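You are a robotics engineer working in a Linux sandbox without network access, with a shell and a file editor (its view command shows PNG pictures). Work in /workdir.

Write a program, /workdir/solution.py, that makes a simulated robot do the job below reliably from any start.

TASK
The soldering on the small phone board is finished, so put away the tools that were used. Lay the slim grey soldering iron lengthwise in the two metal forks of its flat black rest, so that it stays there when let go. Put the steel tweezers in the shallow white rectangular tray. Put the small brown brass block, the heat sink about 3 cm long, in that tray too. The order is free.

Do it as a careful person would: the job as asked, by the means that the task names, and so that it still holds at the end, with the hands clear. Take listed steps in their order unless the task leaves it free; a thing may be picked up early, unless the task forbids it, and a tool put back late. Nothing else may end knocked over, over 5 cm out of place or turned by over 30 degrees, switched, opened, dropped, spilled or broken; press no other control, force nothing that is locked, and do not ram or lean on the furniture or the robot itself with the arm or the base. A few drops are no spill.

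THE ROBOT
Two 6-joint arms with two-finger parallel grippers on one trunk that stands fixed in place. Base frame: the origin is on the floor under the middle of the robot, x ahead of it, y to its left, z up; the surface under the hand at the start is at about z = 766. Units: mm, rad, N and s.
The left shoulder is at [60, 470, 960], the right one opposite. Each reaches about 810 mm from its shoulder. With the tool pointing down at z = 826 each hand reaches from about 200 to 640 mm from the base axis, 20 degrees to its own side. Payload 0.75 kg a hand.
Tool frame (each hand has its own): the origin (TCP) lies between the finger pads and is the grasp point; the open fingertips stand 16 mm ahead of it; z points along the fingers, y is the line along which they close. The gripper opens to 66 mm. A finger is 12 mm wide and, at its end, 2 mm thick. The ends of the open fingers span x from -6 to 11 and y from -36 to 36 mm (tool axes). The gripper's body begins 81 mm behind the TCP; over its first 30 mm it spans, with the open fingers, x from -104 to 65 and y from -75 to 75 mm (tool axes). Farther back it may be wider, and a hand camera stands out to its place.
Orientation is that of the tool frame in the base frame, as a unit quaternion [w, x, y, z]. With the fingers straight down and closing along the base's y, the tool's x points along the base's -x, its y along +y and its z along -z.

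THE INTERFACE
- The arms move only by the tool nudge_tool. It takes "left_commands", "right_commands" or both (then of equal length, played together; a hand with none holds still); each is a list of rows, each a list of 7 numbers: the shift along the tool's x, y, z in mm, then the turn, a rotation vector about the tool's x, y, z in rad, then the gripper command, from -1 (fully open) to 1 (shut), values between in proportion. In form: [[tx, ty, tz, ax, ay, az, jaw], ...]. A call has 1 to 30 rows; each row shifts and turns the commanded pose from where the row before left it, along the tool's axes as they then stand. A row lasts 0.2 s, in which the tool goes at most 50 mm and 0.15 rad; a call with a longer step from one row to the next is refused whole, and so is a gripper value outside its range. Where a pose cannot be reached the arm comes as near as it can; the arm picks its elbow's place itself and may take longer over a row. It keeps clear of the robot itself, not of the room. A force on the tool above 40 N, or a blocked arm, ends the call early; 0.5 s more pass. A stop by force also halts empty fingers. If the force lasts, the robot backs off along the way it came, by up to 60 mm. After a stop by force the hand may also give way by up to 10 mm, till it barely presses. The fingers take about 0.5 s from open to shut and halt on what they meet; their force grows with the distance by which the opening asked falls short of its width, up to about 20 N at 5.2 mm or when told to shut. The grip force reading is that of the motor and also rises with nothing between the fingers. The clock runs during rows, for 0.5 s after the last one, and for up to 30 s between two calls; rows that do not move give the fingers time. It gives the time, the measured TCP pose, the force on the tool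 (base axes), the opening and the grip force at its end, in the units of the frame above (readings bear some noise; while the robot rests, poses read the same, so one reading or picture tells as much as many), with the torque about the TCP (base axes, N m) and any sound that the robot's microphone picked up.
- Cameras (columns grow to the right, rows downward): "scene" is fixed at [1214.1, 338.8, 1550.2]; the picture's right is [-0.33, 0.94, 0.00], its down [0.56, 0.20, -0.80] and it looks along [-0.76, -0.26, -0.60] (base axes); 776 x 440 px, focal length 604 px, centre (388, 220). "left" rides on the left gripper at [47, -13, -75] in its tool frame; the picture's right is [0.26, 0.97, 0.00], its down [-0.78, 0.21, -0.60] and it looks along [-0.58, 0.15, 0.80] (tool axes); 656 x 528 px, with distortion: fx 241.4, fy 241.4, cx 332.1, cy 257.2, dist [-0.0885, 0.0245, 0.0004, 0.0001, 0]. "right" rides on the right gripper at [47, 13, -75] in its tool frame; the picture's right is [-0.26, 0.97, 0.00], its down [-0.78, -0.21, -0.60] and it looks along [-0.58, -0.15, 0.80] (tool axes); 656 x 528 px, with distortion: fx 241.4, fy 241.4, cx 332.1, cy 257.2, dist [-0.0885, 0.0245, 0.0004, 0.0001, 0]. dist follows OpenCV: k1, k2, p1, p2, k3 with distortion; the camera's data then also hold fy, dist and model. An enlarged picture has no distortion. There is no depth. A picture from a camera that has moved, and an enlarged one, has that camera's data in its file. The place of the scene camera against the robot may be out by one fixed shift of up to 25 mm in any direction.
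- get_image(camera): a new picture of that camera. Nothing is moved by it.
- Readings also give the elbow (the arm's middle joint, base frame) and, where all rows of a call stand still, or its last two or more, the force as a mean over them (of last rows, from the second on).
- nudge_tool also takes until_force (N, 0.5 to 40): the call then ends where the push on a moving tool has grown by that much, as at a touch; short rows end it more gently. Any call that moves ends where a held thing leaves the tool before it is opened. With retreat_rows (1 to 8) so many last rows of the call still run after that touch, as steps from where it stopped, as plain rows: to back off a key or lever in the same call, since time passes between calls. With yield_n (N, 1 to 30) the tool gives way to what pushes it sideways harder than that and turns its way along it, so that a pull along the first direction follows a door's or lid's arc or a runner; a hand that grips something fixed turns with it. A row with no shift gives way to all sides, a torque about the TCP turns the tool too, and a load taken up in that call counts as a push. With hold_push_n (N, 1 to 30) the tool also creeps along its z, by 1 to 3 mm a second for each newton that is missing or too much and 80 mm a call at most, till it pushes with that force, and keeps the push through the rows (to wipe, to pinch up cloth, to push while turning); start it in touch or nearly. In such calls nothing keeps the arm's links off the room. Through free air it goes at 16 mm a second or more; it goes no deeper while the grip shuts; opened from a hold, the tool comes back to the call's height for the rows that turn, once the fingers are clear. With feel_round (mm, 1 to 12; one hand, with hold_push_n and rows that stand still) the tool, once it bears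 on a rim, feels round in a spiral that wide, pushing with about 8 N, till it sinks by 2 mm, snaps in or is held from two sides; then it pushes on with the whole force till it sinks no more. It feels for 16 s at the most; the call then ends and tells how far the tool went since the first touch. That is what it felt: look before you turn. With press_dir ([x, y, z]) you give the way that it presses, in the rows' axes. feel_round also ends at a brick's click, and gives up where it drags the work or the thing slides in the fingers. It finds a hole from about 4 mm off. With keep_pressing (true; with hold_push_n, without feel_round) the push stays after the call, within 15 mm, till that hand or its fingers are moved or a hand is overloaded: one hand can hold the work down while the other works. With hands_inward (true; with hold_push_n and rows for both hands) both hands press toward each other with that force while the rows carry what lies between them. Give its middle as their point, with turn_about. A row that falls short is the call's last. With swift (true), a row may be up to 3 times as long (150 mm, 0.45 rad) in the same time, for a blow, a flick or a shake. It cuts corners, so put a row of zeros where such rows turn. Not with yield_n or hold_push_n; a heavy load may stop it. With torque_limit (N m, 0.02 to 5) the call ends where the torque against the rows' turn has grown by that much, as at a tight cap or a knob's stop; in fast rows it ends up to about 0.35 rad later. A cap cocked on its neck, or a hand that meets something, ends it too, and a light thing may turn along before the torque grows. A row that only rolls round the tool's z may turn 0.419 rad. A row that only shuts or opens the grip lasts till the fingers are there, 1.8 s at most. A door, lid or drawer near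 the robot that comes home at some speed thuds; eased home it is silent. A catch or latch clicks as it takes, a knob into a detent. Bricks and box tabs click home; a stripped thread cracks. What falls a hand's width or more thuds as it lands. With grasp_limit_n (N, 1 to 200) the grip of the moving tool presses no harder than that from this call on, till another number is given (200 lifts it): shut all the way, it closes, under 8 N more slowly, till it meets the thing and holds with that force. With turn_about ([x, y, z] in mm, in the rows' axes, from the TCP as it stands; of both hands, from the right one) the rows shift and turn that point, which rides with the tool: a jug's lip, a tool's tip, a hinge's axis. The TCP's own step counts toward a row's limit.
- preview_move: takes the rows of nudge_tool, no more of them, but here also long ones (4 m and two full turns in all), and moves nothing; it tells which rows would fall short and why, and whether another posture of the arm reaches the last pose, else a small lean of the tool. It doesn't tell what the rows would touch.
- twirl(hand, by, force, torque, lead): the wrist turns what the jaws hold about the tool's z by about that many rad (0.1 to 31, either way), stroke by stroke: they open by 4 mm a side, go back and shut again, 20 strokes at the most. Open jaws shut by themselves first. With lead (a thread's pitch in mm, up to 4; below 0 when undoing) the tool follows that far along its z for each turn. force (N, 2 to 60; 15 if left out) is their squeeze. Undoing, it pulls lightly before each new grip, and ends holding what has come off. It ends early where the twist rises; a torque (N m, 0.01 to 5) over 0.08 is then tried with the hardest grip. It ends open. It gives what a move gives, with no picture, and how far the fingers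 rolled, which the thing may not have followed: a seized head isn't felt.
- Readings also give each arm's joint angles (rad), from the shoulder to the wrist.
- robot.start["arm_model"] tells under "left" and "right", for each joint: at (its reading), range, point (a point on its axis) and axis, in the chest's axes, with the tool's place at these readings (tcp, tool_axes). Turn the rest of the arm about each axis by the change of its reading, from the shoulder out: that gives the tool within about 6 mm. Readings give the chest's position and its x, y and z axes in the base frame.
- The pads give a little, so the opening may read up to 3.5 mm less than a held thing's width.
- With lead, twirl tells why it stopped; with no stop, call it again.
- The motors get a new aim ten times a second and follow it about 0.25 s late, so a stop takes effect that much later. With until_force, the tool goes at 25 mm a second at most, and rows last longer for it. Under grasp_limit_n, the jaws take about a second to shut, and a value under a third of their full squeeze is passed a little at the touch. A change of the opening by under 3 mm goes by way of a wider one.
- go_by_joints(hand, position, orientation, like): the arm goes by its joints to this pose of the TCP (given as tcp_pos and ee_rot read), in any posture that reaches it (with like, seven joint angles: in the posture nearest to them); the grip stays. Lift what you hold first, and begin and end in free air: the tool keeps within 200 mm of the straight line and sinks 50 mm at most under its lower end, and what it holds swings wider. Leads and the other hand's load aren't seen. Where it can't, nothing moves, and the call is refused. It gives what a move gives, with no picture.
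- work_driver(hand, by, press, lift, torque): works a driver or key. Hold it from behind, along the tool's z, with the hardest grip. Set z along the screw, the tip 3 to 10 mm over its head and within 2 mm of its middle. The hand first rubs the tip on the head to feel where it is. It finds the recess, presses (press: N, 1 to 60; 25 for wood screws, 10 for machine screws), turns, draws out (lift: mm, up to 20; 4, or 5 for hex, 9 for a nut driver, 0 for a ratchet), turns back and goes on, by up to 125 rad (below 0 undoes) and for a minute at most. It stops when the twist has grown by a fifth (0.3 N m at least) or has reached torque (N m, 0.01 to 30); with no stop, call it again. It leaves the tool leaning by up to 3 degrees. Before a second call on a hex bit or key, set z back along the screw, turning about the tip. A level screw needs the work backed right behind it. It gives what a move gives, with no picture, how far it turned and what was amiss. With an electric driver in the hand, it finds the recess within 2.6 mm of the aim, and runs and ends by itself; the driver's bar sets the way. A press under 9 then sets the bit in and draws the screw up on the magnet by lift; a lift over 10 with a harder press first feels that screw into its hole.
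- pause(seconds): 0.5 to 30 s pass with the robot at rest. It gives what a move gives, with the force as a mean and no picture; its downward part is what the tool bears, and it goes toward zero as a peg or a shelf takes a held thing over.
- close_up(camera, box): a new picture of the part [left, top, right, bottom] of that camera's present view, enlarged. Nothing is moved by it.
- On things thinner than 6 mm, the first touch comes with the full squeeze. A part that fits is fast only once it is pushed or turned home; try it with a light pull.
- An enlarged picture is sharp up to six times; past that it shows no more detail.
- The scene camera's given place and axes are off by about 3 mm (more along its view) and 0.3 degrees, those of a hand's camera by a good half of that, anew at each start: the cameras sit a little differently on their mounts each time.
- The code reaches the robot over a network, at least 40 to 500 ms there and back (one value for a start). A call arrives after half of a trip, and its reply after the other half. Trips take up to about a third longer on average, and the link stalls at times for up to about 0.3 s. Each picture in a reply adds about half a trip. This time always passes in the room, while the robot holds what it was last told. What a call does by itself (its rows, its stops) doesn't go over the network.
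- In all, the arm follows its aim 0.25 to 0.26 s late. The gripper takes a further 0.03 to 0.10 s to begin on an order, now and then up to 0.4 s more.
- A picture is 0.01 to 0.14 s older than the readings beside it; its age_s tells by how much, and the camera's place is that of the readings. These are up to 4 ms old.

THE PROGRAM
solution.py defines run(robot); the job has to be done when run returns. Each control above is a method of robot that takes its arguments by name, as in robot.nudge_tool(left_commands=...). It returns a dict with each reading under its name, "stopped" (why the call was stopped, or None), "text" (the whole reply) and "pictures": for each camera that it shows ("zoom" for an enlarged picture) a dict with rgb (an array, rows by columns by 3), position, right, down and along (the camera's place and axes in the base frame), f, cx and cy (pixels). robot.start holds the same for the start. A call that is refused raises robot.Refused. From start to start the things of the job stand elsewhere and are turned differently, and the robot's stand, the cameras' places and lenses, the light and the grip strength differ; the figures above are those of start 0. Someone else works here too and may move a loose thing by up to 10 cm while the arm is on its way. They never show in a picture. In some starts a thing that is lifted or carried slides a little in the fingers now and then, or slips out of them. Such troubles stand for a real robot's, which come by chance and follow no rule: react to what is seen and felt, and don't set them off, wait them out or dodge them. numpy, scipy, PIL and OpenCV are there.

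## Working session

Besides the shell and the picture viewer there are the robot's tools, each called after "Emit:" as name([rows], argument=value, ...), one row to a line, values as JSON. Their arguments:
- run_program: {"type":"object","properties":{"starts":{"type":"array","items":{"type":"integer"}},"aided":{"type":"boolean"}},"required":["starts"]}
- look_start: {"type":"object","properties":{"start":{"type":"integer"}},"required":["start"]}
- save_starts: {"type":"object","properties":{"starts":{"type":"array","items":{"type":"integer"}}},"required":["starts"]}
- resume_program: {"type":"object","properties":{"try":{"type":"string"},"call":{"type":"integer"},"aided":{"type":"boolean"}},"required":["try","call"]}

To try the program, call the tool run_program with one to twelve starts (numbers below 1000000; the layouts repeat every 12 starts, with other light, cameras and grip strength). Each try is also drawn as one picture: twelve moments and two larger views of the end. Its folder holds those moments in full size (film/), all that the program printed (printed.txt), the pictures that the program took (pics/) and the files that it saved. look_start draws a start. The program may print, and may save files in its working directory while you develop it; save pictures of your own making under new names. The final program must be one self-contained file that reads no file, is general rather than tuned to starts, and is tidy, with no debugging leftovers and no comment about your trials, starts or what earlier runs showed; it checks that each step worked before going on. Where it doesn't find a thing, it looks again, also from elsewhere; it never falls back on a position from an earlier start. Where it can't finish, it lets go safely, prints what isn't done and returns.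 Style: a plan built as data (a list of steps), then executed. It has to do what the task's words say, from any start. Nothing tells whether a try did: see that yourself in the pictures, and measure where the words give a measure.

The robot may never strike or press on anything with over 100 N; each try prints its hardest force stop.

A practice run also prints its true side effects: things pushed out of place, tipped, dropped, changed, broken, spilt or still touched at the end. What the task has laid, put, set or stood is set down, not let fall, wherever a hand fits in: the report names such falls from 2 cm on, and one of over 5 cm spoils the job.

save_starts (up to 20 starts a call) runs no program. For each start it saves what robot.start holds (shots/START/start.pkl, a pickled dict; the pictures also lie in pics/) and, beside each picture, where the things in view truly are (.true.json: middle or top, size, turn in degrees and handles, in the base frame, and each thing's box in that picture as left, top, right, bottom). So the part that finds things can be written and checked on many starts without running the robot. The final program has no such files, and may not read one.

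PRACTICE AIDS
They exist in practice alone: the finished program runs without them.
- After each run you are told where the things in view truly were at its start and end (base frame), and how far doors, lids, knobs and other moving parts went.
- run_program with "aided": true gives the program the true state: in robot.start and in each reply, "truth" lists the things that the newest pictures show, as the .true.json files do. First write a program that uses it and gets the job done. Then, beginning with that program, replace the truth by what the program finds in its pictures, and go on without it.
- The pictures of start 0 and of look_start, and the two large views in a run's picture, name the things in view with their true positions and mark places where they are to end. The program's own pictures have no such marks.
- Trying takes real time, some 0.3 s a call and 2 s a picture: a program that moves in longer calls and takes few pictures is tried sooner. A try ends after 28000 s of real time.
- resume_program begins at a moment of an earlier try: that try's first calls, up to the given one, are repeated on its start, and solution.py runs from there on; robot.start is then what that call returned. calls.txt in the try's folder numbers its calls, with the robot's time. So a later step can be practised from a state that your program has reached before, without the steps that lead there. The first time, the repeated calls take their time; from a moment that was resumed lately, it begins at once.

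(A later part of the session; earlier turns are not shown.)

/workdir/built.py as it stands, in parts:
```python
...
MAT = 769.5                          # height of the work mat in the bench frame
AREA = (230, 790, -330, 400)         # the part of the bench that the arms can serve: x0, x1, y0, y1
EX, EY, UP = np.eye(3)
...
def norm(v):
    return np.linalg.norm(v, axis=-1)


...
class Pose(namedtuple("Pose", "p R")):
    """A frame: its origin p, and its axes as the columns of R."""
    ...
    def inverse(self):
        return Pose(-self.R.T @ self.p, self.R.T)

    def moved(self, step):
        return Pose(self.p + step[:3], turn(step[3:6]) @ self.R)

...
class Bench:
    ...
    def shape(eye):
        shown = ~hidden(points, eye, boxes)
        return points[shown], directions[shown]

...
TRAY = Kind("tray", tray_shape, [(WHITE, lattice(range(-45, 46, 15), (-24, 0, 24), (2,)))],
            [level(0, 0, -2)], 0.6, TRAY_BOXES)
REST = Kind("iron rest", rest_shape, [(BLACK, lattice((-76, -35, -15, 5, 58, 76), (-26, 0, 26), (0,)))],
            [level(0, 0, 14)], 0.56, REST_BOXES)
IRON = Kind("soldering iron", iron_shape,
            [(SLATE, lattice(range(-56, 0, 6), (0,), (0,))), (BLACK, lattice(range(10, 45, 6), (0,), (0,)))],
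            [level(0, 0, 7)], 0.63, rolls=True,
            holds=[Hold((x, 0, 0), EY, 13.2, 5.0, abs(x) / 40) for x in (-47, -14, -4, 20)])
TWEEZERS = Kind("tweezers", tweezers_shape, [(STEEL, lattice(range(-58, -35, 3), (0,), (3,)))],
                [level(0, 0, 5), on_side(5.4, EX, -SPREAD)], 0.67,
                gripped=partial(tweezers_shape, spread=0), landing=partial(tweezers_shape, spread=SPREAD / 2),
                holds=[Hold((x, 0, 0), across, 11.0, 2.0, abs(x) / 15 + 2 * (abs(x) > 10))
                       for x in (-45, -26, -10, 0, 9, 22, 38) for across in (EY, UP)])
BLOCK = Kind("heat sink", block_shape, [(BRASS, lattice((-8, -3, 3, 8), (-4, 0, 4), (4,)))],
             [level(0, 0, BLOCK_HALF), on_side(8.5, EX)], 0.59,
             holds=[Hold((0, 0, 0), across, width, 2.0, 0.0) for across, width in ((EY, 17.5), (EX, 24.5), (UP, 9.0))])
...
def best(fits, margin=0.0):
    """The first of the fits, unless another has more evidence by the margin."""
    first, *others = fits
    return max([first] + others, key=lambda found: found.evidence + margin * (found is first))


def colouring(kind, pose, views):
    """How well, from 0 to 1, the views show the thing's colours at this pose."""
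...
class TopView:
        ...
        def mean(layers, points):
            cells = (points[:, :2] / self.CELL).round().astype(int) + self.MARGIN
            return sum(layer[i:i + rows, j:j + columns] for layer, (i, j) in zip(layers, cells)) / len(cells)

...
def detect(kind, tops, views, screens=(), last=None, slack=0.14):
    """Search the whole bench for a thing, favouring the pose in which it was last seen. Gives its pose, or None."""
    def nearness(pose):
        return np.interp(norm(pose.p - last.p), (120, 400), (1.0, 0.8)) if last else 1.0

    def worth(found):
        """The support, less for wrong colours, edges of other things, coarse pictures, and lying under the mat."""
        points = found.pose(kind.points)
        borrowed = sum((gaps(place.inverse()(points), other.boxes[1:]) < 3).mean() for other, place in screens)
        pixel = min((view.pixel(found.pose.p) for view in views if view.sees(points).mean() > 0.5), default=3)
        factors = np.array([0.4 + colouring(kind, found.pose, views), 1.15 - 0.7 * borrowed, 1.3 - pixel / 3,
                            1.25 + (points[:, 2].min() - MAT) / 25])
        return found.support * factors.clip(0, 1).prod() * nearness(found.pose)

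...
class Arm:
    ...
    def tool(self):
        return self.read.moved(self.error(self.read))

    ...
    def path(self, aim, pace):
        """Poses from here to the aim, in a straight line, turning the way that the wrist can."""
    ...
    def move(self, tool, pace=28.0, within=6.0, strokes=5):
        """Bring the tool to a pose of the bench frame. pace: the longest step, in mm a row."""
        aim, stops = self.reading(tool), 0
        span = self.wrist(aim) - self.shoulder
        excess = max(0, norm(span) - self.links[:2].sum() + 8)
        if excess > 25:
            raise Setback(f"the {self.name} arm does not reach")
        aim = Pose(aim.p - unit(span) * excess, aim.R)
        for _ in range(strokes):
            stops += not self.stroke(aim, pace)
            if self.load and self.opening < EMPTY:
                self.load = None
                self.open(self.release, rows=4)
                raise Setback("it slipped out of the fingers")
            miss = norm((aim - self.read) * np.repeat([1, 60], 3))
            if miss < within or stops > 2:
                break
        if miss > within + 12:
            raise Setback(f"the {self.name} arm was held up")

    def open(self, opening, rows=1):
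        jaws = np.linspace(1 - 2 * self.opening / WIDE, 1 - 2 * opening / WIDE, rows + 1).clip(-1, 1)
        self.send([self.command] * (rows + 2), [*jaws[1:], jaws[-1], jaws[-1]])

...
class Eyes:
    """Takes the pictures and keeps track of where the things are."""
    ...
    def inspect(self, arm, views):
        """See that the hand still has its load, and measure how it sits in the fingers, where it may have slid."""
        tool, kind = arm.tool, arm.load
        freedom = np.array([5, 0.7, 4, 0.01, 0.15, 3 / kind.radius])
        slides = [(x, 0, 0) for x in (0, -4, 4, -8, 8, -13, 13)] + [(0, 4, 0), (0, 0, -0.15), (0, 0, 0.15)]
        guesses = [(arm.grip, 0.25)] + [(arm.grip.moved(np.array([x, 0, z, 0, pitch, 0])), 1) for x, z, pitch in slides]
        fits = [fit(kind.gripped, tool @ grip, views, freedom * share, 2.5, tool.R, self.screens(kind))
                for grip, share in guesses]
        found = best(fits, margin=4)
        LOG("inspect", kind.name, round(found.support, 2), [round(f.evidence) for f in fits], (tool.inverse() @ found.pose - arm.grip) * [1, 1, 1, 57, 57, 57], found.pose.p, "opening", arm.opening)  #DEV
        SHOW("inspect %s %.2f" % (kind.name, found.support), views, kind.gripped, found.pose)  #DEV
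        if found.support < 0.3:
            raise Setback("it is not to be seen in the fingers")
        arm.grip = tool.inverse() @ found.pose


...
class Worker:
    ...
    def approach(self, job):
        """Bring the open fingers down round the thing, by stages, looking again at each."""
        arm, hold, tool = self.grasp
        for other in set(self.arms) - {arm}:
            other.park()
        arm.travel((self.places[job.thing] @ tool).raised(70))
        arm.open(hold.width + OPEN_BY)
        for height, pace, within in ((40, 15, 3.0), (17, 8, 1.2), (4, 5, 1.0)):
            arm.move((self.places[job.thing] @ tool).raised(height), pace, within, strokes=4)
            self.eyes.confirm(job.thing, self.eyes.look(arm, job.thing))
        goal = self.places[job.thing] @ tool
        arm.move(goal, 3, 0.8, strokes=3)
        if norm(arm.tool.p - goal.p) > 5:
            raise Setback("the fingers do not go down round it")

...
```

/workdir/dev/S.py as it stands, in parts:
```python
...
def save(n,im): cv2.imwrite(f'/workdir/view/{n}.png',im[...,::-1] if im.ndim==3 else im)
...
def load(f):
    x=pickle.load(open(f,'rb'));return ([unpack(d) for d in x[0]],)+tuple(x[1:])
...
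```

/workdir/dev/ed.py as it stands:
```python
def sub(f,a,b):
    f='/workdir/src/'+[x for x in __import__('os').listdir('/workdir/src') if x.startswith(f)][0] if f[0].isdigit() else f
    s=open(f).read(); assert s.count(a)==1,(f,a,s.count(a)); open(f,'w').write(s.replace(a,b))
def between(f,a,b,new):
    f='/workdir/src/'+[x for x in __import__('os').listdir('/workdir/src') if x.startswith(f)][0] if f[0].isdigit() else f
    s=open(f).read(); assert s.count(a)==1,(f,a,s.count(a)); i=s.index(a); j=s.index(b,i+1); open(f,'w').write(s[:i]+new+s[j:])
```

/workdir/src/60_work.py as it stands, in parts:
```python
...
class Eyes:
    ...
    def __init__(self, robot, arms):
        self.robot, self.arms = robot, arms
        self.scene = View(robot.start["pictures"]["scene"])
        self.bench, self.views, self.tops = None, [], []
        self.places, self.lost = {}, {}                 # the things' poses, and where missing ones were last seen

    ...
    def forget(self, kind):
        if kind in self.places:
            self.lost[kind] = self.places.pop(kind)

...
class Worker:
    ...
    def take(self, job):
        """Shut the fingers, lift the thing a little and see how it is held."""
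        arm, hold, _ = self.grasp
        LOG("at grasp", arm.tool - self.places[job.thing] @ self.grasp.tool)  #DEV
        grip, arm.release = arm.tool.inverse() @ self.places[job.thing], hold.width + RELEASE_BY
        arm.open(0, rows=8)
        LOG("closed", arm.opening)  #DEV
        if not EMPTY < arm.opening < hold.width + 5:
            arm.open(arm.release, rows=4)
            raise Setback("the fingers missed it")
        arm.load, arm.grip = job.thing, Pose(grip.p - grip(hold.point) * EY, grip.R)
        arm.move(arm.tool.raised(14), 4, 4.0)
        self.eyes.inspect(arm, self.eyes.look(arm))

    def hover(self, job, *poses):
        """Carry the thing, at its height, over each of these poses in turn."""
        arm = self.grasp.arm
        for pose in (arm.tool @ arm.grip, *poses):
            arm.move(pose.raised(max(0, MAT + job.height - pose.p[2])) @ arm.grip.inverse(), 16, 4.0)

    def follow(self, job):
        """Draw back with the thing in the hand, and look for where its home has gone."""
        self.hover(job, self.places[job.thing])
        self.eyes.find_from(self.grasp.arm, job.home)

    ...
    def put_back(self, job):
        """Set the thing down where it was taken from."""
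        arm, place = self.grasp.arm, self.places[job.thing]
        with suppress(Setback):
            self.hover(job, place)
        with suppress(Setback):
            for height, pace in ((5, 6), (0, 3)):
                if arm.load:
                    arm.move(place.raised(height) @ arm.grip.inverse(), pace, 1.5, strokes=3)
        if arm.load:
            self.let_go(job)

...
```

```bash
cd /workdir/dev && python3 - <<'E'
from ed import *
sub('50','''        for _ in range(strokes):
            stops +=''','''        for count in range(strokes):
            stops +=''')
sub('50','if miss < within or stops > 2:','if miss < within + 0.3 * count or stops > 2:')
sub('60','arm.move(goal, 3, 0.8, strokes=3)','arm.move(goal, 3, 0.8, strokes=8)')
sub('60','''        found = best(fits, margin=4)
''','''        found = max(fits, key=lambda found: found.evidence + 4 * (found is fits[0])
                    - 0.4 * norm(found.pose.p - tool(arm.grip.p)))
''')
sub('40','1.25 + (points[:, 2].min() - MAT) / 25])','1.13 + (np.quantile(points[:, 2], 0.3) - MAT) / 25])')
E
cd /workdir; python3 - <<'E'
exec(open('dev/S.py').read())
for k in (TRAY,REST,IRON,TWEEZERS,BLOCK):
    for s in k.stances: z=s(k.points)[:,2]; print(k.name,z.min(),np.quantile(z,.3))
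E
(OMP_NUM_THREADS=1 timeout 560 python3 dev/t37.py b > /tmp/b.txt 2>&1 &  OMP_NUM_THREADS=1 timeout 560 python3 dev/t37.py t > /tmp/t.txt 2>&1; wait); tail -n 25 /tmp/b.txt /tmp/t.txt
```

```text
tray -2.0 -2.0
iron rest 8.0 14.0
soldering iron -1.1995715689824937 4.686387671613489
tweezers 0.009090909090908816 1.6500000000000004
tweezers -1.3325385008642705 0.2849619425729122
heat sink 0.0 0.0
heat sink -0.7400000000000002 0.9399999999999995
==> /tmp/b.txt <==
start42 144 [0.2 7.9 0.6 1.2 0.6 1.1 8.8 0.6]
start42 155 [0.5 6.6 1.1 1.2 1.1 1.  1.  0.8]
start43 153 [0.2 9.9 0.8 0.6 6.9 0.6 0.5 0.6]
{(0, 0, 0): (0, 26), (5, 0, 0): (3, 26), (10, 0, 0): (0, 26), (0, 3, 0): (0, 26), (0, 6, 0): (1, 26), (0, 0, 0.1): (0, 26), (0, 0, 0.25): (1, 26), (4, 3, 0.12): (0, 26)}

==> /tmp/t.txt <==
start3/ 091 [0.4 3.6 0.9 0.9 0.5 1.5 1.  3.6]
start31 139 [0.3 0.9 1.1 3.4 6.9 1.3 0.6 3.4]
start31 150 [ 0.3  0.6  0.4  3.3  6.5  0.4  0.4 11.1]
start36 091 [0.1 0.2 0.2 4.3 0.1 0.7 0.4 3. ]
start49 090 [ 3.7  4.6  3.8  3.9 12.9  4.3  3.8 12.2]
start49 097 [ 0.3  0.4 10.2  3.2  5.7  0.6  6.6  7.2]
start52 100 [ 0.6  3.1 10.5  2.3  2.   2.   2.7  2.1]
start73 101 [0.5 0.6 0.6 0.7 0.5 0.5 5.6 0.5]
{(0, 0, 0): (1, 26), (5, 0, 0): (2, 26), (10, 0, 0): (3, 26), (0, 3, 0): (2, 26), (0, 6, 0): (4, 26), (0, 0, 0.1): (1, 26), (0, 0, 0.25): (3, 26), (4, 3, 0.12): (4, 26)}
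```

```bash
cd /workdir && cat > dev/t52.py <<'E'
import S
from S import *
rng=np.random.default_rng(0)
pat,kind={'t':('tweeze',TWEEZERS),'i':('solder',IRON),'b':('heat_s',BLOCK)}[sys.argv[1]]
fs=[]
for d in sorted(glob.glob('runs/009_*')+glob.glob('runs/012_*')+glob.glob('runs/013_*')):
    if d[-2:] not in('43',) or kind is not TWEEZERS: fs+=sorted(glob.glob(d+f'/inspect_{pat}_*.pkl'))[1:4:2]
L=S.LOG;S.LOG=lambda *a,**k:None
eyes=Eyes.__new__(Eyes);eyes.places={}
class A: opening=0
F=[];_fit=S.fit
def fit(*a,**k): F.append(_fit(*a,**k)); return F[-1]
S.fit=fit
cases=[(0,0,0),(1,1,0),(5,0,0),(10,0,0),(0,3,0),(0,6,0),(0,0,.1),(0,0,.25),(4,3,.12)]
out=[]
for f in fs:
    views,text,pose=load(f); pose=Pose(*pose); eyes.scene=views[1]
    side=1 if 'grasp left' in [l for l in open(os.path.dirname(f)+'/log.txt') if ' grasp ' in l and 'at grasp' not in l and int(l.split()[0])<int(f[-7:-4])][-1] else -1
    M=np.array([[.26*side,.97,0],[-.78,.21*side,-.6],[-.58,.15*side,.8]]).T;u,_,v=np.linalg.svd(M)
    a=A();a.tool=views[0].pose@Pose(np.array([47,-13.*side,-75]),u@v).inverse();a.load=kind
    g=a.tool.inverse()@pose; row=[]
    for c in cases:
        s=rng.choice([-1,1],2)
        a.grip=g0=g.moved(np.array([c[0]*s[0],0,-c[1],0,c[2]*s[1],0.])); F.clear()
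        try: eyes.inspect(a,views)
        except Setback: pass
        row.append([(x.evidence,norm(x.pose.p-a.tool(g0.p)),colouring(kind,x.pose,views),x.support,norm(x.pose(kind.points)-pose(kind.points)).max()) for x in F])
    out.append(row); np.save(f'/tmp/insp_{sys.argv[1]}.npy',np.array(out))
E
(OMP_NUM_THREADS=1 timeout 570 python3 dev/t52.py b > /tmp/b.txt 2>&1 &  OMP_NUM_THREADS=1 timeout 570 python3 dev/t52.py t > /tmp/t.txt 2>&1; wait); tail -n 5 /tmp/b.txt /tmp/t.txt
cat > dev/t53.py <<'E'
import numpy as np
for k in 'bt':
    D=np.load(f'/tmp/insp_{k}.npy'); print(k,D.shape)
    first=np.arange(D.shape[2])==0
    for m,d,c in [(4,0,0),(4,.2,0),(4,.4,0),(2,.4,0),(2,.3,0),(0,.4,0),(0,.6,0),(4,0,15),(2,.3,15),(2,.3,30),(0,.3,30)]:
        i=(D[...,0]+m*first-d*D[...,1]+c*D[...,2]).argmax(-1)
        e=np.take_along_axis(D[...,4],i[...,None],-1)[...,0]
        print((m,d,c),(e>3.5).sum(0),(e>3.5).sum())
    print('oracle',(D[...,4].min(-1)>3.5).sum(0))
E
python3 dev/t53.py
```

```text
==> /tmp/b.txt <==

==> /tmp/t.txt <==
b (42, 9, 11, 5)
(4, 0, 0) [ 0  3  3  3  1  4  0 10  4] 28
(4, 0.2, 0) [0 2 3 2 1 4 0 9 4] 25
(4, 0.4, 0) [0 2 3 2 1 5 0 7 4] 24
(2, 0.4, 0) [0 3 3 2 3 4 1 7 4] 27
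(2, 0.3, 0) [0 3 3 2 3 4 1 7 4] 27
(0, 0.4, 0) [0 3 3 2 3 4 1 7 4] 27
(0, 0.6, 0) [0 3 3 4 3 4 1 6 4] 28
(4, 0, 15) [0 3 4 1 2 4 1 7 4] 26
(2, 0.3, 15) [0 3 4 1 3 4 1 5 5] 26
(2, 0.3, 30) [0 2 4 1 4 4 1 7 5] 28
(0, 0.3, 30) [0 2 4 1 4 4 1 7 5] 28
oracle [0 0 1 0 0 1 0 0 1]
t (40, 9, 11, 5)
(4, 0, 0) [ 3  2  7  6  4  4  6  8 11] 51
(4, 0.2, 0) [ 3  2  7  6  4  6  6  7 11] 52
(4, 0.4, 0) [ 3  2  7  8  4  7  4  6 12] 53
(2, 0.4, 0) [ 3  2  7  7  3  7  5  6 12] 52
(2, 0.3, 0) [ 3  2  7  6  3  6  6  7 11] 51
(0, 0.4, 0) [ 5  3  7  7  3  7  4  6 12] 54
(0, 0.6, 0) [ 5  3  7  9  3  7  4  6 11] 55
(4, 0, 15) [ 3  2  7  4  4  3  6  7 10] 46
(2, 0.3, 15) [ 3  3  7  5  4  6  6  6 10] 50
(2, 0.3, 30) [ 3  3  7  4  4  7  6  6 10] 50
(0, 0.3, 30) [ 5  3  7  3  3  7  5  6 10] 49
oracle [0 0 0 0 0 2 1 6 5]
```

```bash
cd /workdir/dev && python3 - <<'E'
from ed import *
sub('40','1.13 + (np.quantile','1.25 + (np.quantile')
sub('60','- 0.4 * norm(found.pose.p - tool(arm.grip.p)))','- 0.3 * norm(found.pose.p - tool(arm.grip.p)))')
E
cd /workdir; cat dev/t27.py; (OMP_NUM_THREADS=1 timeout 500 python3 dev/t27.py runs/017_start93/survey073.pkl runs/017_start93/survey114.pkl runs/017_start93/survey371.pkl > /tmp/a.txt 2>&1 & OMP_NUM_THREADS=1 timeout 500 python3 dev/t27.py runs/017_start91/survey*.pkl > /tmp/b.txt 2>&1; wait); cut -c1-170 /tmp/a.txt /tmp/b.txt | grep -v rough
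```

```text
import S
from S import *
def tops_of(views,n): return [TopView(views[:n])]+[TopView(views[i:i+2]) for i in range(n,len(views),2)]
L=S.LOG
for f in sys.argv[1:]:
    x=load(f); views,n=x[:2]; tops=tops_of(views,n); P={}
    print(f)
    for kind in (REST,IRON,TRAY,TWEEZERS,BLOCK):
        S.LOG=L if kind in (IRON,TWEEZERS,BLOCK) else (lambda *a,**k:None)
        t=time.time()
        p=detect(kind,tops,views,[(k,q) for k,q in P.items() if k.boxes])
        if p: P[kind]=p
        else: print('MISSING',kind.name)
        if p and len(x)>2:
            e=p-Pose(*x[2][kind.name])
            if norm(e[:3])>2 or abs(e[5])>.1: print('DIFF',kind.name,e)
runs/017_start93/survey073.pkl
detect soldering iron 0.77 [346.42 -62.41 789.11]@27.2,[21.65 -0.25]
detect tweezers 0.823 [403.58 138.77 774.36]@-97.1,[0.31 0.69]
detect heat sink 0.656 [598.6  101.21 773.36]@-90.3,[ 0.06 -0.76]
runs/017_start93/survey114.pkl
detect soldering iron 0.802 [346.61 -62.28 789.21]@27.0,[21.52  0.34]
detect tweezers 0.819 [403.57 138.8  774.31]@-97.1,[0.44 0.66]
detect heat sink 0.674 [598.66 101.45 773.6 ]@-90.4,[-0.42 -0.5 ]
runs/017_start93/survey371.pkl
detect soldering iron 0.764 [346.39 -62.46 789.08]@27.2,[21.65 -0.2 ]
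detect tweezers 0.784 [455.19 204.2  778.31]@-118.7,[4.87 2.15]
detect heat sink 0.654 [598.58 101.22 773.31]@-90.4,[-0.4  -0.94]
runs/017_start91/survey023.pkl
detect soldering iron 0.739 [355.41 -21.95 775.86]@65.3,[3.74 0.01]
detect tweezers 0.712 [398.24 161.49 775.  ]@-98.2,[-1.03  0.32]
detect heat sink 0.662 [532.13 151.75 773.96]@-95.8,[-1.19  5.15]
runs/017_start91/survey073.pkl
detect soldering iron 0.72 [350.98 -14.59 775.68]@59.5,[3.29 0.  ]
detect tweezers 0.721 [398.17 160.99 775.06]@-98.5,[-1.5  -0.13]
detect heat sink 0.661 [531.94 151.7  774.33]@-96.3,[-1.75  3.13]
runs/017_start91/survey194.pkl
detect soldering iron 0.751 [422.08 -27.48 805.78]@-23.2,[5.94 0.19]
detect tweezers 0.715 [402.67 169.57 774.94]@-89.9,[-0.77  0.35]
detect heat sink 0.661 [532.01 151.7  774.3 ]@-96.3,[-1.53  3.45]
runs/017_start91/survey223.pkl
detect soldering iron 0.748 [422.13 -27.58 805.88]@-23.2,[5.92 0.14]
detect tweezers 0.702 [402.69 169.38 774.97]@-90.0,[-1.04  0.25]
detect heat sink 0.653 [531.98 151.65 774.44]@-96.5,[-2.07  3.02]
runs/017_start91/survey352.pkl
detect soldering iron 0.747 [422.11 -27.45 805.78]@-23.2,[5.93 0.14]
detect tweezers 0.651 [ 381.36 -271.91  780.23]@-11.2,[-8.71 11.36]
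detect heat sink 0.681 [515.48 174.47 774.83]@-121.8,[-1.8  10.02]
```

```bash
cd /workdir && grep -A12 survey352 /tmp/b.txt | cut -c1-150; grep -v "stroke\|survey \|locate" runs/017_start91/log.txt | awk '$1>=194 && $1<=225' | cut -c1-170;  grep "confirm tweez" runs/017_start91/log.txt | cut -c1-150
```

```text
runs/017_start91/survey352.pkl
  rough soldering iron 0.4 [411.82 -13.33 779.62]@-20.2,[-3.13  0.01]
detect soldering iron 0.747 [422.11 -27.45 805.78]@-23.2,[5.93 0.14]
  rough tweezers 0.563 [448.69 236.46 775.1 ]@-57.6,[-1.46 -6.93]
  rough tweezers 0.562 [ 365.54 -270.76  775.49]@-8.0,[-1.84 -4.15]
  rough tweezers 0.402 [322.41 249.04 783.3 ]@90.7,[ 0.59 57.23]
  rough tweezers 0.426 [ 368.05 -154.4   774.12]@-151.0,[ 0.95 56.41]
  rough tweezers 0.57 [448.8  236.09 775.62]@-57.8,[-1.31 -6.  ]
  rough tweezers 0.412 [322.44 246.07 783.3 ]@90.7,[ 0.54 57.22]
  rough tweezers 0.578 [448.36 237.21 774.28]@-58.1,[ 0.98 -7.46]
  rough tweezers 0.327 [313.35 259.36 770.63]@88.4,[ 3.9  57.14]
  rough tweezers 0.473 [453.16 228.75 780.65]@-58.2,[-4.93  4.81]
  rough tweezers 0.397 [314.54 254.03 794.85]@89.0,[ 0.88 57.14]
194 480s confirm soldering iron 0.75 [ 0.01  0.02 -0.07  0.05  0.1  -0.01] [422.09 -27.49 805.79]
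194 480s confirm tray 0.76 [ 0.04 -0.11  0.09  0.01 -0.01 -0.  ] [451.17 233.58 767.93]
194 480s confirm tweezers 0.53 [ 7.58 -0.6   0.76  0.25  0.26  1.72] [405.49 162.12 775.21]
194 480s confirm heat sink 0.66 [ 0.02 -0.01 -0.    0.05  0.11  0.08] [532.13 151.69 774.17]
194 480s confirm iron rest 0.62 [ 0.34 -0.62  0.9   0.02  0.38 -0.17] [451.55 -44.6  785.53]
194 480s STEP find soldering iron
194 480s STEP find tweezers
194 480s STEP find heat sink
194 480s STEP choose_grasp tweezers
194 480s grasp left ((9 0 0) [0. 1. 0.] 11. 2. 0.6) 6.92 [404.24 149.58 789.15] yaw -96 z [ 0.  0. -1.] span 481 q [-0.74  0.87  1.3  -0.07  0.94  0.9 ]
194 480s STEP approach tweezers
199 516s confirm tweezers 0.43 [ 0.16  0.9  -0.54 -0.21  0.06  1.08] [405.65 163.02 774.67]
199 516s SETBACK no tweezers in the place last seen
199 516s STEP look_round soldering iron
223 561s confirm soldering iron 0.75 [ 0.04 -0.09  0.09 -0.   -0.    0.04] [422.13 -27.57 805.88]
223 561s confirm tray 0.76 [-0.    0.02 -0.02 -0.   -0.02  0.01] [451.17 233.6  767.92]
223 561s confirm heat sink 0.66 [-0.01 -0.05  0.09  0.16  0.19 -0.27] [532.11 151.64 774.26]
223 561s confirm iron rest 0.6 [ 0.1  -0.12 -0.01  0.02 -0.04 -0.  ] [451.66 -44.73 785.52]
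223 561s STEP find soldering iron
223 561s STEP find tweezers
223 561s   rough tweezers 0.541 [404.57 160.59 771.96]@-93.8,[0.4  0.95]
223 561s   rough tweezers 0.704 [402.81 169.19 775.2 ]@-90.2,[-1.29 -0.15]
223 561s detect tweezers 0.702 [402.69 169.38 774.97]@-90.0,[-1.04  0.25]
223 561s STEP find heat sink
223 561s STEP choose_grasp tweezers
223 561s grasp left ((9 0 0) [0. 1. 0.] 11. 2. 0.6) 7.834 [402.68 156.79 788.8 ] yaw -90 z [-0.  0. -1.] span 475 q [-0.73  0.85  1.34 -0.07  0.93  0.81]
223 561s STEP approach tweezers
73 174s confirm tweezers 0.72 [-0.01 -0.33  0.1   0.27  0.05 -0.16] [398.23 161.16 775.1 ]
146 382s confirm tweezers 0.8 [-0.32  1.17 -0.6  -0.72 -0.04  0.64] [397.91 162.33 774.5 ]
152 393s confirm tweezers 0.77 [ 0.02  0.32 -0.03 -0.28 -0.09  0.18] [397.93 162.65 774.47]
156 400s confirm tweezers 0.78 [-0.03  0.07 -0.02 -0.18 -0.09  0.13] [397.9  162.72 774.45]
194 480s confirm tweezers 0.53 [ 7.58 -0.6   0.76  0.25  0.26  1.72] [405.49 162.12 775.21]
199 516s confirm tweezers 0.43 [ 0.16  0.9  -0.54 -0.21  0.06  1.08] [405.65 163.02 774.67]
228 601s confirm tweezers 0.8 [-0.3   1.07 -0.47 -0.32 -0.02  0.29] [402.39 170.45 774.5 ]
233 610s confirm tweezers 0.76 [ 0.28  0.2   0.46 -0.24 -0.13  0.1 ] [402.67 170.65 774.96]
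239 620s confirm tweezers 0.79 [-0.38  0.24 -0.54 -0.06 -0.09  0.11] [402.29 170.9  774.42]
283 721s confirm tweezers 0.73 [ 0.22 -0.17  0.94 -0.16 -0.1   1.63] [449.16 236.37 774.11]
288 737s confirm tweezers 0.79 [-0.3   0.56 -0.06  0.33  0.51  0.05] [448.76 237.13 773.76]
352 880s confirm tweezers 0.61 [ 0.7  -1.5   0.85 -0.31  0.77  0.13] [449.46 235.63 774.61]
413 1040s confirm tweezers 0.83 [ 0.17  2.12  0.52  0.42  0.3  -0.22] [449.63 237.75 775.13]
```

```bash
cd /workdir/dev && python3 - <<'E'
from ed import *
sub('40','''    """Search the whole bench for a thing, favouring the pose in which it was last seen. Gives its pose, or None."""
    def nearness(pose):
        return np.interp(norm(pose.p - last.p), (120, 400), (1.0, 0.8)) if last else 1.0
''','''    """Search the whole bench for a thing, favouring where it was last seen, or the middle. Gives its pose, or None."""
    def nearness(pose):
        if last:
            return np.interp(norm(pose.p - last.p), (150, 400), (1.0, 0.78))
        return np.interp(norm(pose.p[:2] - np.reshape(AREA, (2, 2)).mean(1)), (240, 380), (1.0, 0.8))
''')
sub('60','''        arm.load, arm.grip = job.thing, Pose(grip.p - grip(hold.point) * EY, grip.R)
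''','''        arm.load, arm.grip = job.thing, Pose(grip.p - grip(hold.point) * EY, grip.R)
        self.eyes.forget(job.thing)
''')
sub('60','''        self.hover(job, self.places[job.thing])
''','''        self.hover(job, self.eyes.former[job.thing])
''')
sub('60','arm, place = self.grasp.arm, self.places[job.thing]','arm, place = self.grasp.arm, self.eyes.former[job.thing]')
s=open('/workdir/src/60_work.py').read().replace('self.lost','self.former')
s=s.replace("self.places, self.former = {}, {}                 # the things' poses, and where missing ones were last seen","self.places, self.former = {}, {}               # the things' poses, and where held or missing ones last lay")
open('/workdir/src/60_work.py','w').write(s)
E
cd /workdir; grep -n "former\|places\[job.thing\]" src/60_work.py | cut -c1-150; python3 dev/build.py
```

```text
12:        self.places, self.former = {}, {}               # the things' poses, and where held or missing ones last lay
132:            pose = detect(kind, self.tops, self.views, self.screens(kind), self.former.get(kind), slack)
142:        pose = detect(kind, [TopView(tiles), TopView(views)], tiles + views, last=self.former.get(kind))
172:            self.former[kind] = self.places.pop(kind)
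245:        return self.knows(job) and job.lies_well(job.thing, self.places[job.home].inverse() @ self.places[job.thing])
277:        pose, options = self.places[job.thing], []
305:        arm.travel((self.places[job.thing] @ tool).raised(70))
308:            arm.move((self.places[job.thing] @ tool).raised(height), pace, within, strokes=4)
310:        goal = self.places[job.thing] @ tool
318:        LOG("at grasp", arm.tool - self.places[job.thing] @ self.grasp.tool)  #DEV
319:        grip, arm.release = arm.tool.inverse() @ self.places[job.thing], hold.width + RELEASE_BY
338:        self.hover(job, self.eyes.former[job.thing])
372:        self.places[job.thing], arm.load = place, None
377:        arm, place = self.grasp.arm, self.eyes.former[job.thing]
402:        LOG("check", self.done(job), self.places[job.home].inverse() @ self.places[job.thing])  #DEV
1570 lines
```

Emit:
run_program(starts=[93,94,95,96,97,98], aided=true)

```text
start 93: the program ran to its end; ended at 1045 s after 432 calls; force stops 0; side effects: none; picture: runs/018_start93/film.png
truly, at the start (base frame, mm): soldering iron middle [362.0, -36.0, 776.0], turned -27.0 degrees; iron rest top [446.0, -51.0, 803.0], turned 150.0 degrees; steel tweezers middle [411.0, 148.0, 775.0], turned 173.0 degrees; parts tray top [460.0, 220.0, 770.0], turned -92.0 degrees; brass heat sink middle [600.0, 111.0, 774.0], turned -103.0 degrees; hot air wand middle [382.0, 381.0, 902.0], turned -96.0 degrees; red test plug middle [381.0, 332.0, 811.0], turned -99.0 degrees; tweezer leaf middle [402.0, 150.0, 775.0], turned to -0.0 degrees (shut 0.0, open 10.0); black test plug middle [371.0, 342.0, 805.0], turned -99.0 degrees; parts tray middle [460.0, 220.0, 774.0], turned -90.0 degrees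; meter max button middle [458.0, 312.0, 802.0], slid to -0.0 (shut 0.0, open 2.0); meter range dial middle [424.0, 343.0, 802.0], turned to -0.0 degrees (shut -120.0, open 120.0); sim holder middle [400.0, 74.0, 772.0], turned -83.0 degrees; phone main board middle [422.0, 82.0, 771.0], turned -83.0 degrees; shield can middle [424.0, 66.0, 772.0], turned -83.0 degrees; multimeter middle [457.0, 336.0, 781.0], turned -99.0 degrees
truly, at the end (base frame, mm): soldering iron middle [427.0, -42.0, 806.0], turned -117.0 degrees; iron rest top [446.0, -51.0, 803.0], turned 150.0 degrees; steel tweezers middle [462.0, 213.0, 779.0], turned 162.0 degrees; parts tray top [459.0, 218.0, 770.0], turned -90.0 degrees; brass heat sink middle [481.0, 191.0, 776.0], turned -99.0 degrees; hot air wand middle [382.0, 381.0, 902.0], turned -96.0 degrees; red test plug middle [381.0, 332.0, 811.0], turned -99.0 degrees; black test plug middle [371.0, 342.0, 805.0], turned -99.0 degrees; glue cap middle [334.0, -259.0, 767.0], turned -93.0 degrees; glue tube middle [392.0, -262.0, 775.0], turned -93.0 degrees; meter range dial middle [424.0, 343.0, 802.0], turned to -0.0 degrees (shut -120.0, open 120.0); gold usb-c plug middle [388.0, -297.0, 763.0], turned -96.0 degrees; black usb-c plug middle [411.0, -238.0, 763.0], turned -86.0 degrees; meter max button middle [458.0, 312.0, 802.0], slid to -0.0 (shut 0.0, open 2.0); charging port board middle [392.0, -318.0, 760.0], turned -90.0 degrees; tweezer leaf middle [455.0, 216.0, 775.0], turned to -0.0 degrees (shut 0.0, open 10.0)
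truly, parts that move: tweezer leaf turns from 0 (shut) to 10 (open) degrees: -0 at the start, -0 to 10.5 on the way, -0 at the end; meter max button slides from 0 (shut) to 2 (open) mm: -0 at the start, -0 to -0 on the way, -0 at the end; meter range dial turns from -120 (shut) to 120 (open) degrees: -0 at the start, -0 to -0 on the way, -0 at the end; iron temperature knob turns from -120 (shut) to 120 (open) degrees: 0 at the start, 0 to 0 on the way, 0 at the end; uv torch button slides from 0 (shut) to 2 (open) mm: -0 at the start, -0 to -0 on the way, -0 at the end; meter hold button slides from 0 (shut) to 2 (open) mm: -0 at the start, -0 to -0 on the way, -0 at the end
Setback with the soldering iron, at carry: it slipped out of the fingers
Setback with the soldering iron, at set_down: no iron rest in the place last seen
Setback with the tweezers, at carry: it slipped out of the fingers
Setback with the tweezers, at set_down: no tray in the place last seen
Setback with the tweezers, at set_down: no tray in the place last seen
Setback with the tweezers, at set_down: no tray in the place last seen
Setback with the tweezers, at set_down: no tray in the place last seen
Setback with the heat sink, at carry: it slipped out of the fingers
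Done: the soldering iron into the iron rest
NOT done: the tweezers into the tray
Done: the heat sink into the tray

start 94: the program ran to its end; ended at 786 s after 341 calls; force stops 0; side effects: none; picture: runs/018_start94/film.png
truly, at the start (base frame, mm): soldering iron middle [366.0, -87.0, 776.0], turned -23.0 degrees; iron rest top [447.0, -102.0, 804.0], turned 153.0 degrees; steel tweezers middle [411.0, 98.0, 775.0], turned 173.0 degrees; parts tray top [460.0, 170.0, 770.0], turned -92.0 degrees; brass heat sink middle [538.0, 67.0, 774.0], turned -105.0 degrees; hot air wand middle [382.0, 331.0, 902.0], turned -96.0 degrees; tweezer leaf middle [402.0, 100.0, 775.0], turned to -0.0 degrees (shut 0.0, open 10.0); red test plug middle [381.0, 282.0, 811.0], turned -99.0 degrees; sim holder middle [400.0, 24.0, 772.0], turned -83.0 degrees; black test plug middle [371.0, 292.0, 805.0], turned -99.0 degrees; phone main board middle [422.0, 32.0, 771.0], turned -83.0 degrees; shield can middle [424.0, 16.0, 772.0], turned -83.0 degrees; parts tray middle [460.0, 170.0, 774.0], turned -90.0 degrees; meter max button middle [458.0, 262.0, 802.0], slid to -0.0 (shut 0.0, open 2.0); meter range dial middle [424.0, 293.0, 802.0], turned to -0.0 degrees (shut -120.0, open 120.0); iron rest middle [459.0, -107.0, 801.0], turned -116.0 degrees
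truly, at the end (base frame, mm): soldering iron middle [429.0, -94.0, 807.0], turned -115.0 degrees; iron rest top [446.0, -101.0, 804.0], turned 153.0 degrees; steel tweezers middle [459.0, 175.0, 775.0], turned -148.0 degrees; parts tray top [460.0, 170.0, 770.0], turned -92.0 degrees; brass heat sink middle [469.0, 198.0, 774.0], turned -64.0 degrees; hot air wand middle [382.0, 331.0, 902.0], turned -96.0 degrees; red test plug middle [381.0, 282.0, 811.0], turned -99.0 degrees; black test plug middle [371.0, 292.0, 805.0], turned -99.0 degrees; glue cap middle [334.0, -309.0, 767.0], turned -93.0 degrees; meter range dial middle [424.0, 293.0, 802.0], turned to -0.0 degrees (shut -120.0, open 120.0); glue tube middle [392.0, -312.0, 775.0], turned -93.0 degrees; meter max button middle [458.0, 262.0, 802.0], slid to -0.0 (shut 0.0, open 2.0); black usb-c plug middle [411.0, -288.0, 763.0], turned -86.0 degrees; iron switch middle [354.0, 411.0, 801.0], slid to -0.0 (shut 0.0, open 12.0); gold usb-c plug middle [388.0, -347.0, 763.0], turned -96.0 degrees; round opening pick middle [445.0, -200.0, 770.0], turned -90.0 degrees
truly, parts that move: tweezer leaf turns from 0 (shut) to 10 (open) degrees: -0 at the start, -0 to 10.5 on the way, -0 at the end; meter max button slides from 0 (shut) to 2 (open) mm: -0 at the start, -0 to -0 on the way, -0 at the end; meter range dial turns from -120 (shut) to 120 (open) degrees: -0 at the start, -0 to -0 on the way, -0 at the end; iron temperature knob turns from -120 (shut) to 120 (open) degrees: 0 at the start, 0 to 0 on the way, 0 at the end; air flow knob turns from -120 (shut) to 120 (open) degrees: -120 at the start, -120 to -120 on the way, -120 at the end; iron switch slides from 0 (shut) to 12 (open) mm: -0 at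 the start, -0 to -0 on the way, -0 at the end; meter hold button slides from 0 (shut) to 2 (open) mm: -0 at the start, -0 to -0 on the way, -0 at the end; uv torch button slides from 0 (shut) to 2 (open) mm: -0 at the start, -0 to -0 on the way, -0 at the end
Setback with the soldering iron, at carry: it slipped out of the fingers
Setback with the soldering iron, at set_down: no iron rest in the place last seen
Setback with the tweezers, at carry: it slipped out of the fingers
Setback with the heat sink, at carry: it slipped out of the fingers
Setback with the tweezers, at review: it does not lie well in the tray
Done: the soldering iron into the iron rest
Done: the tweezers into the tray
Done: the heat sink into the tray

start 95: the program ran to its end; ended at 1017 s after 484 calls; force stops 0; side effects: none; picture: runs/018_start95/film.png
truly, at the start (base frame, mm): soldering iron middle [412.0, 15.0, 776.0], turned -27.0 degrees; iron rest top [496.0, -3.0, 803.0], turned 150.0 degrees; steel tweezers middle [461.0, 199.0, 775.0], turned 173.0 degrees; parts tray top [510.0, 270.0, 770.0], turned -92.0 degrees; brass heat sink middle [600.0, 178.0, 774.0], turned 147.0 degrees; hot air wand middle [432.0, 431.0, 902.0], turned -96.0 degrees; red test plug middle [430.0, 382.0, 811.0], turned -99.0 degrees; round opening pick middle [495.0, -100.0, 770.0], turned -90.0 degrees; glue cap middle [384.0, -209.0, 767.0], turned -93.0 degrees; iron rest middle [507.0, -10.0, 800.0], turned -120.0 degrees; dirty usb cable middle [504.0, -67.0, 771.0]; black test plug middle [421.0, 392.0, 805.0], turned -99.0 degrees; tweezer leaf middle [452.0, 201.0, 775.0], turned to -0.0 degrees (shut 0.0, open 10.0); red backing film middle [515.0, -90.0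, 770.0], turned -90.0 degrees; cable tag middle [445.0, -195.0, 762.0], turned -90.0 degrees; glue tube middle [442.0, -212.0, 775.0], turned -93.0 degrees
truly, at the end (base frame, mm): soldering iron middle [478.0, 7.0, 806.0], turned -117.0 degrees; iron rest top [495.0, -2.0, 803.0], turned 149.0 degrees; steel tweezers middle [508.0, 266.0, 772.0], turned 71.0 degrees; parts tray top [510.0, 267.0, 770.0], turned -93.0 degrees; brass heat sink middle [525.0, 239.0, 776.0], turned 157.0 degrees; glue cap middle [384.0, -209.0, 767.0], turned -93.0 degrees; hot air wand middle [432.0, 431.0, 902.0], turned -96.0 degrees; red test plug middle [430.0, 382.0, 811.0], turned -99.0 degrees; glue tube middle [442.0, -212.0, 775.0], turned -93.0 degrees; gold usb-c plug middle [438.0, -247.0, 763.0], turned -96.0 degrees; charging port board middle [442.0, -268.0, 760.0], turned -90.0 degrees; black test plug middle [421.0, 392.0, 805.0], turned -99.0 degrees; sim holder middle [450.0, 124.0, 772.0], turned -83.0 degrees; black usb-c plug middle [461.0, -188.0, 763.0], turned -86.0 degrees; flex strip middle [467.0, -301.0, 760.0], turned -90.0 degrees; phone main board middle [472.0, 133.0, 771.0], turned -83.0 degrees
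truly, parts that move: tweezer leaf turns from 0 (shut) to 10 (open) degrees: -0 at the start, -0 to 10.5 on the way, -0 at the end; meter range dial turns from -120 (shut) to 120 (open) degrees: -0 at the start, -0 to -0 on the way, -0 at the end; meter max button slides from 0 (shut) to 2 (open) mm: -0 at the start, -0 to -0 on the way, -0 at the end; uv torch button slides from 0 (shut) to 2 (open) mm: -0 at the start, -0 to -0 on the way, -0 at the end; meter hold button slides from 0 (shut) to 2 (open) mm: -0 at the start, -0 to -0 on the way, -0 at the end
Setback with the soldering iron, at carry: it slipped out of the fingers
Setback with the soldering iron, at set_down: no iron rest in the place last seen
Setback with the soldering iron, at check: it does not lie well in the iron rest
Setback with the tweezers, at carry: it slipped out of the fingers
Setback with the tweezers, at set_down: no tray in the place last seen
Setback with the tweezers, at check: it does not lie well in the tray
Setback with the heat sink, at approach: no heat sink in the place last seen
Done: the soldering iron into the iron rest
Done: the tweezers into the tray
Done: the heat sink into the tray

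start 96: the program ran to its end; ended at 788 s after 367 calls; force stops 0; side effects: none; picture: runs/018_start96/film.png
truly, at the start (base frame, mm): soldering iron middle [362.0, -36.0, 776.0], turned -27.0 degrees; iron rest top [446.0, -51.0, 803.0], turned 150.0 degrees; steel tweezers middle [411.0, 149.0, 775.0], turned 173.0 degrees; parts tray top [460.0, 220.0, 770.0], turned -92.0 degrees; brass heat sink middle [596.0, 89.0, 774.0], turned -32.0 degrees; hot air wand middle [382.0, 381.0, 902.0], turned -96.0 degrees; tweezer leaf middle [402.0, 151.0, 775.0], turned to -0.0 degrees (shut 0.0, open 10.0); red test plug middle [380.0, 332.0, 811.0], turned -99.0 degrees; iron rest middle [457.0, -57.0, 801.0], turned -119.0 degrees; sim holder middle [400.0, 74.0, 772.0], turned -83.0 degrees; phone main board middle [422.0, 83.0, 771.0], turned -83.0 degrees; black test plug middle [371.0, 342.0, 805.0], turned -99.0 degrees; shield can middle [424.0, 66.0, 772.0], turned -83.0 degrees; dirty usb cable middle [454.0, -117.0, 771.0]; round opening pick middle [445.0, -150.0, 770.0], turned -90.0 degrees; parts tray middle [460.0, 220.0, 774.0], turned -90.0 degrees
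truly, at the end (base frame, mm): soldering iron middle [425.0, -41.0, 807.0], turned -117.0 degrees; iron rest top [445.0, -51.0, 803.0], turned 150.0 degrees; steel tweezers middle [456.0, 221.0, 775.0], turned 25.0 degrees; parts tray top [459.0, 220.0, 770.0], turned -92.0 degrees; brass heat sink middle [474.0, 249.0, 774.0], turned 15.0 degrees; hot air wand middle [382.0, 381.0, 902.0], turned -96.0 degrees; red test plug middle [380.0, 332.0, 811.0], turned -99.0 degrees; black test plug middle [371.0, 342.0, 805.0], turned -99.0 degrees; glue cap middle [334.0, -259.0, 767.0], turned -93.0 degrees; meter range dial middle [424.0, 343.0, 802.0], turned to -0.0 degrees (shut -120.0, open 120.0); glue tube middle [392.0, -262.0, 775.0], turned -93.0 degrees; meter max button middle [458.0, 312.0, 802.0], slid to -0.0 (shut 0.0, open 2.0); black usb-c plug middle [411.0, -238.0, 763.0], turned -86.0 degrees; gold usb-c plug middle [388.0, -297.0, 763.0], turned -96.0 degrees; charging port board middle [392.0, -318.0, 760.0], turned -90.0 degrees; blue bit holder middle [446.0, -239.0, 763.0], turned -71.0 degrees
truly, parts that move: tweezer leaf turns from 0 (shut) to 10 (open) degrees: -0 at the start, -0 to 9.5 on the way, -0 at the end; meter range dial turns from -120 (shut) to 120 (open) degrees: -0 at the start, -0 to -0 on the way, -0 at the end; iron temperature knob turns from -120 (shut) to 120 (open) degrees: 0 at the start, 0 to 0 on the way, 0 at the end; meter max button slides from 0 (shut) to 2 (open) mm: -0 at the start, -0 to -0 on the way, -0 at the end; uv torch button slides from 0 (shut) to 2 (open) mm: -0 at the start, -0 to -0 on the way, -0 at the end
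Setback with the soldering iron, at carry: it slipped out of the fingers
Setback with the soldering iron, at set_down: no iron rest in the place last seen
Setback with the soldering iron, at follow: from here, no iron rest to be seen on the bench
Setback with the tweezers, at carry: it slipped out of the fingers
Setback with the tweezers, at set_down: no tray in the place last seen
Setback with the heat sink, at carry: it slipped out of the fingers
Done: the soldering iron into the iron rest
Done: the tweezers into the tray
Done: the heat sink into the tray

start 97: the program ran to its end; ended at 1118 s after 438 calls; force stops 0; side effects: none; picture: runs/018_start97/film.png
truly, at the start (base frame, mm): soldering iron middle [363.0, -36.0, 776.0], turned -26.0 degrees; iron rest top [446.0, -53.0, 803.0], turned 150.0 degrees; steel tweezers middle [411.0, 148.0, 775.0], turned 173.0 degrees; parts tray top [460.0, 220.0, 770.0], turned -92.0 degrees; brass heat sink middle [597.0, 118.0, 774.0], turned -76.0 degrees; hot air wand middle [382.0, 381.0, 902.0], turned -96.0 degrees; red test plug middle [381.0, 332.0, 811.0], turned -99.0 degrees; tweezer leaf middle [402.0, 150.0, 775.0], turned to -0.0 degrees (shut 0.0, open 10.0); black test plug middle [371.0, 342.0, 805.0], turned -99.0 degrees; parts tray middle [460.0, 220.0, 774.0], turned -90.0 degrees; meter max button middle [458.0, 312.0, 802.0], slid to -0.0 (shut 0.0, open 2.0); meter range dial middle [424.0, 343.0, 802.0], turned to -0.0 degrees (shut -120.0, open 120.0); sim holder middle [400.0, 74.0, 772.0], turned -83.0 degrees; phone main board middle [422.0, 82.0, 771.0], turned -83.0 degrees; shield can middle [424.0, 66.0, 772.0], turned -83.0 degrees; multimeter middle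 [457.0, 336.0, 781.0], turned -99.0 degrees
truly, at the end (base frame, mm): soldering iron middle [429.0, -47.0, 807.0], turned -119.0 degrees; iron rest top [446.0, -53.0, 803.0], turned 150.0 degrees; steel tweezers middle [458.0, 219.0, 781.0], turned -110.0 degrees; parts tray top [460.0, 220.0, 770.0], turned -93.0 degrees; brass heat sink middle [473.0, 188.0, 776.0], turned -34.0 degrees; hot air wand middle [382.0, 381.0, 902.0], turned -96.0 degrees; red test plug middle [381.0, 332.0, 811.0], turned -99.0 degrees; black test plug middle [371.0, 342.0, 805.0], turned -99.0 degrees; glue cap middle [334.0, -259.0, 767.0], turned -93.0 degrees; glue tube middle [392.0, -262.0, 775.0], turned -93.0 degrees; meter range dial middle [424.0, 343.0, 802.0], turned to -0.0 degrees (shut -120.0, open 120.0); gold usb-c plug middle [388.0, -297.0, 763.0], turned -96.0 degrees; black usb-c plug middle [411.0, -238.0, 763.0], turned -86.0 degrees; meter max button middle [458.0, 312.0, 802.0], slid to -0.0 (shut 0.0, open 2.0); charging port board middle [392.0, -318.0, 760.0], turned -90.0 degrees; blue bit holder middle [446.0, -239.0, 763.0], turned -71.0 degrees
truly, parts that move: tweezer leaf turns from 0 (shut) to 10 (open) degrees: -0 at the start, -0 to 10.5 on the way, -0 at the end; meter max button slides from 0 (shut) to 2 (open) mm: -0 at the start, -0 to -0 on the way, -0 at the end; meter range dial turns from -120 (shut) to 120 (open) degrees: -0 at the start, -0 to -0 on the way, -0 at the end; iron temperature knob turns from -120 (shut) to 120 (open) degrees: 0 at the start, 0 to 0 on the way, 0 at the end; uv torch button slides from 0 (shut) to 2 (open) mm: -0 at the start, -0 to -0 on the way, -0 at the end; meter hold button slides from 0 (shut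) to 2 (open) mm: -0 at the start, -0 to -0 on the way, -0 at the end
Setback with the soldering iron, at carry: it slipped out of the fingers
Setback with the soldering iron, at set_down: no iron rest in the place last seen
Setback with the soldering iron, at set_down: no iron rest in the place last seen
Setback with the tweezers, at carry: it slipped out of the fingers
Setback with the tweezers, at set_down: no tray in the place last seen
Setback with the tweezers, at follow: from here, no tray to be seen on the bench
Setback with the heat sink, at carry: it slipped out of the fingers
Done: the soldering iron into the iron rest
Done: the tweezers into the tray
Done: the heat sink into the tray

start 98: the program ran to its end; ended at 783 s after 351 calls; force stops 0; side effects: none; picture: runs/018_start98/film.png
truly, at the start (base frame, mm): soldering iron middle [362.0, -36.0, 776.0], turned -27.0 degrees; iron rest top [446.0, -50.0, 803.0], turned 151.0 degrees; steel tweezers middle [411.0, 149.0, 775.0], turned 173.0 degrees; parts tray top [460.0, 220.0, 770.0], turned -92.0 degrees; brass heat sink middle [607.0, 95.0, 774.0], turned 35.0 degrees; hot air wand middle [382.0, 381.0, 902.0], turned -96.0 degrees; tweezer leaf middle [402.0, 151.0, 775.0], turned to -0.0 degrees (shut 0.0, open 10.0); red test plug middle [380.0, 332.0, 811.0], turned -99.0 degrees; parts tray middle [460.0, 220.0, 774.0], turned -90.0 degrees; black test plug middle [371.0, 342.0, 805.0], turned -99.0 degrees; meter max button middle [458.0, 312.0, 802.0], slid to -0.0 (shut 0.0, open 2.0); sim holder middle [400.0, 74.0, 772.0], turned -83.0 degrees; phone main board middle [422.0, 83.0, 771.0], turned -83.0 degrees; meter range dial middle [424.0, 343.0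, 802.0], turned to -0.0 degrees (shut -120.0, open 120.0); shield can middle [424.0, 66.0, 772.0], turned -83.0 degrees; multimeter middle [457.0, 336.0, 781.0], turned -99.0 degrees
truly, at the end (base frame, mm): soldering iron middle [428.0, -41.0, 807.0], turned -116.0 degrees; iron rest top [446.0, -50.0, 803.0], turned 151.0 degrees; steel tweezers middle [465.0, 218.0, 775.0], turned 152.0 degrees; parts tray top [460.0, 220.0, 770.0], turned -92.0 degrees; brass heat sink middle [477.0, 181.0, 776.0], turned 77.0 degrees; hot air wand middle [382.0, 381.0, 902.0], turned -96.0 degrees; red test plug middle [380.0, 332.0, 811.0], turned -99.0 degrees; glue cap middle [334.0, -259.0, 767.0], turned -93.0 degrees; black test plug middle [371.0, 342.0, 805.0], turned -99.0 degrees; glue tube middle [392.0, -262.0, 775.0], turned -93.0 degrees; gold usb-c plug middle [388.0, -297.0, 763.0], turned -96.0 degrees; black usb-c plug middle [411.0, -238.0, 763.0], turned -86.0 degrees; meter range dial middle [424.0, 343.0, 802.0], turned to -0.0 degrees (shut -120.0, open 120.0); charging port board middle [392.0, -318.0, 760.0], turned -90.0 degrees; meter max button middle [458.0, 312.0, 802.0], slid to -0.0 (shut 0.0, open 2.0); blue bit holder middle [446.0, -239.0, 763.0], turned -71.0 degrees
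truly, parts that move: tweezer leaf turns from 0 (shut) to 10 (open) degrees: -0 at the start, -0 to 10.5 on the way, -0 at the end; meter max button slides from 0 (shut) to 2 (open) mm: -0 at the start, -0 to -0 on the way, -0 at the end; meter range dial turns from -120 (shut) to 120 (open) degrees: -0 at the start, -0 to -0 on the way, -0 at the end; iron temperature knob turns from -120 (shut) to 120 (open) degrees: 0 at the start, 0 to 0 on the way, 0 at the end; uv torch button slides from 0 (shut) to 2 (open) mm: -0 at the start, -0 to -0 on the way, -0 at the end
Setback with the soldering iron, at carry: it slipped out of the fingers
Setback with the soldering iron, at set_down: no iron rest in the place last seen
Setback with the tweezers, at carry: it slipped out of the fingers
Setback with the heat sink, at carry: it slipped out of the fingers
Done: the soldering iron into the iron rest
Done: the tweezers into the tray
Done: the heat sink into the tray
```

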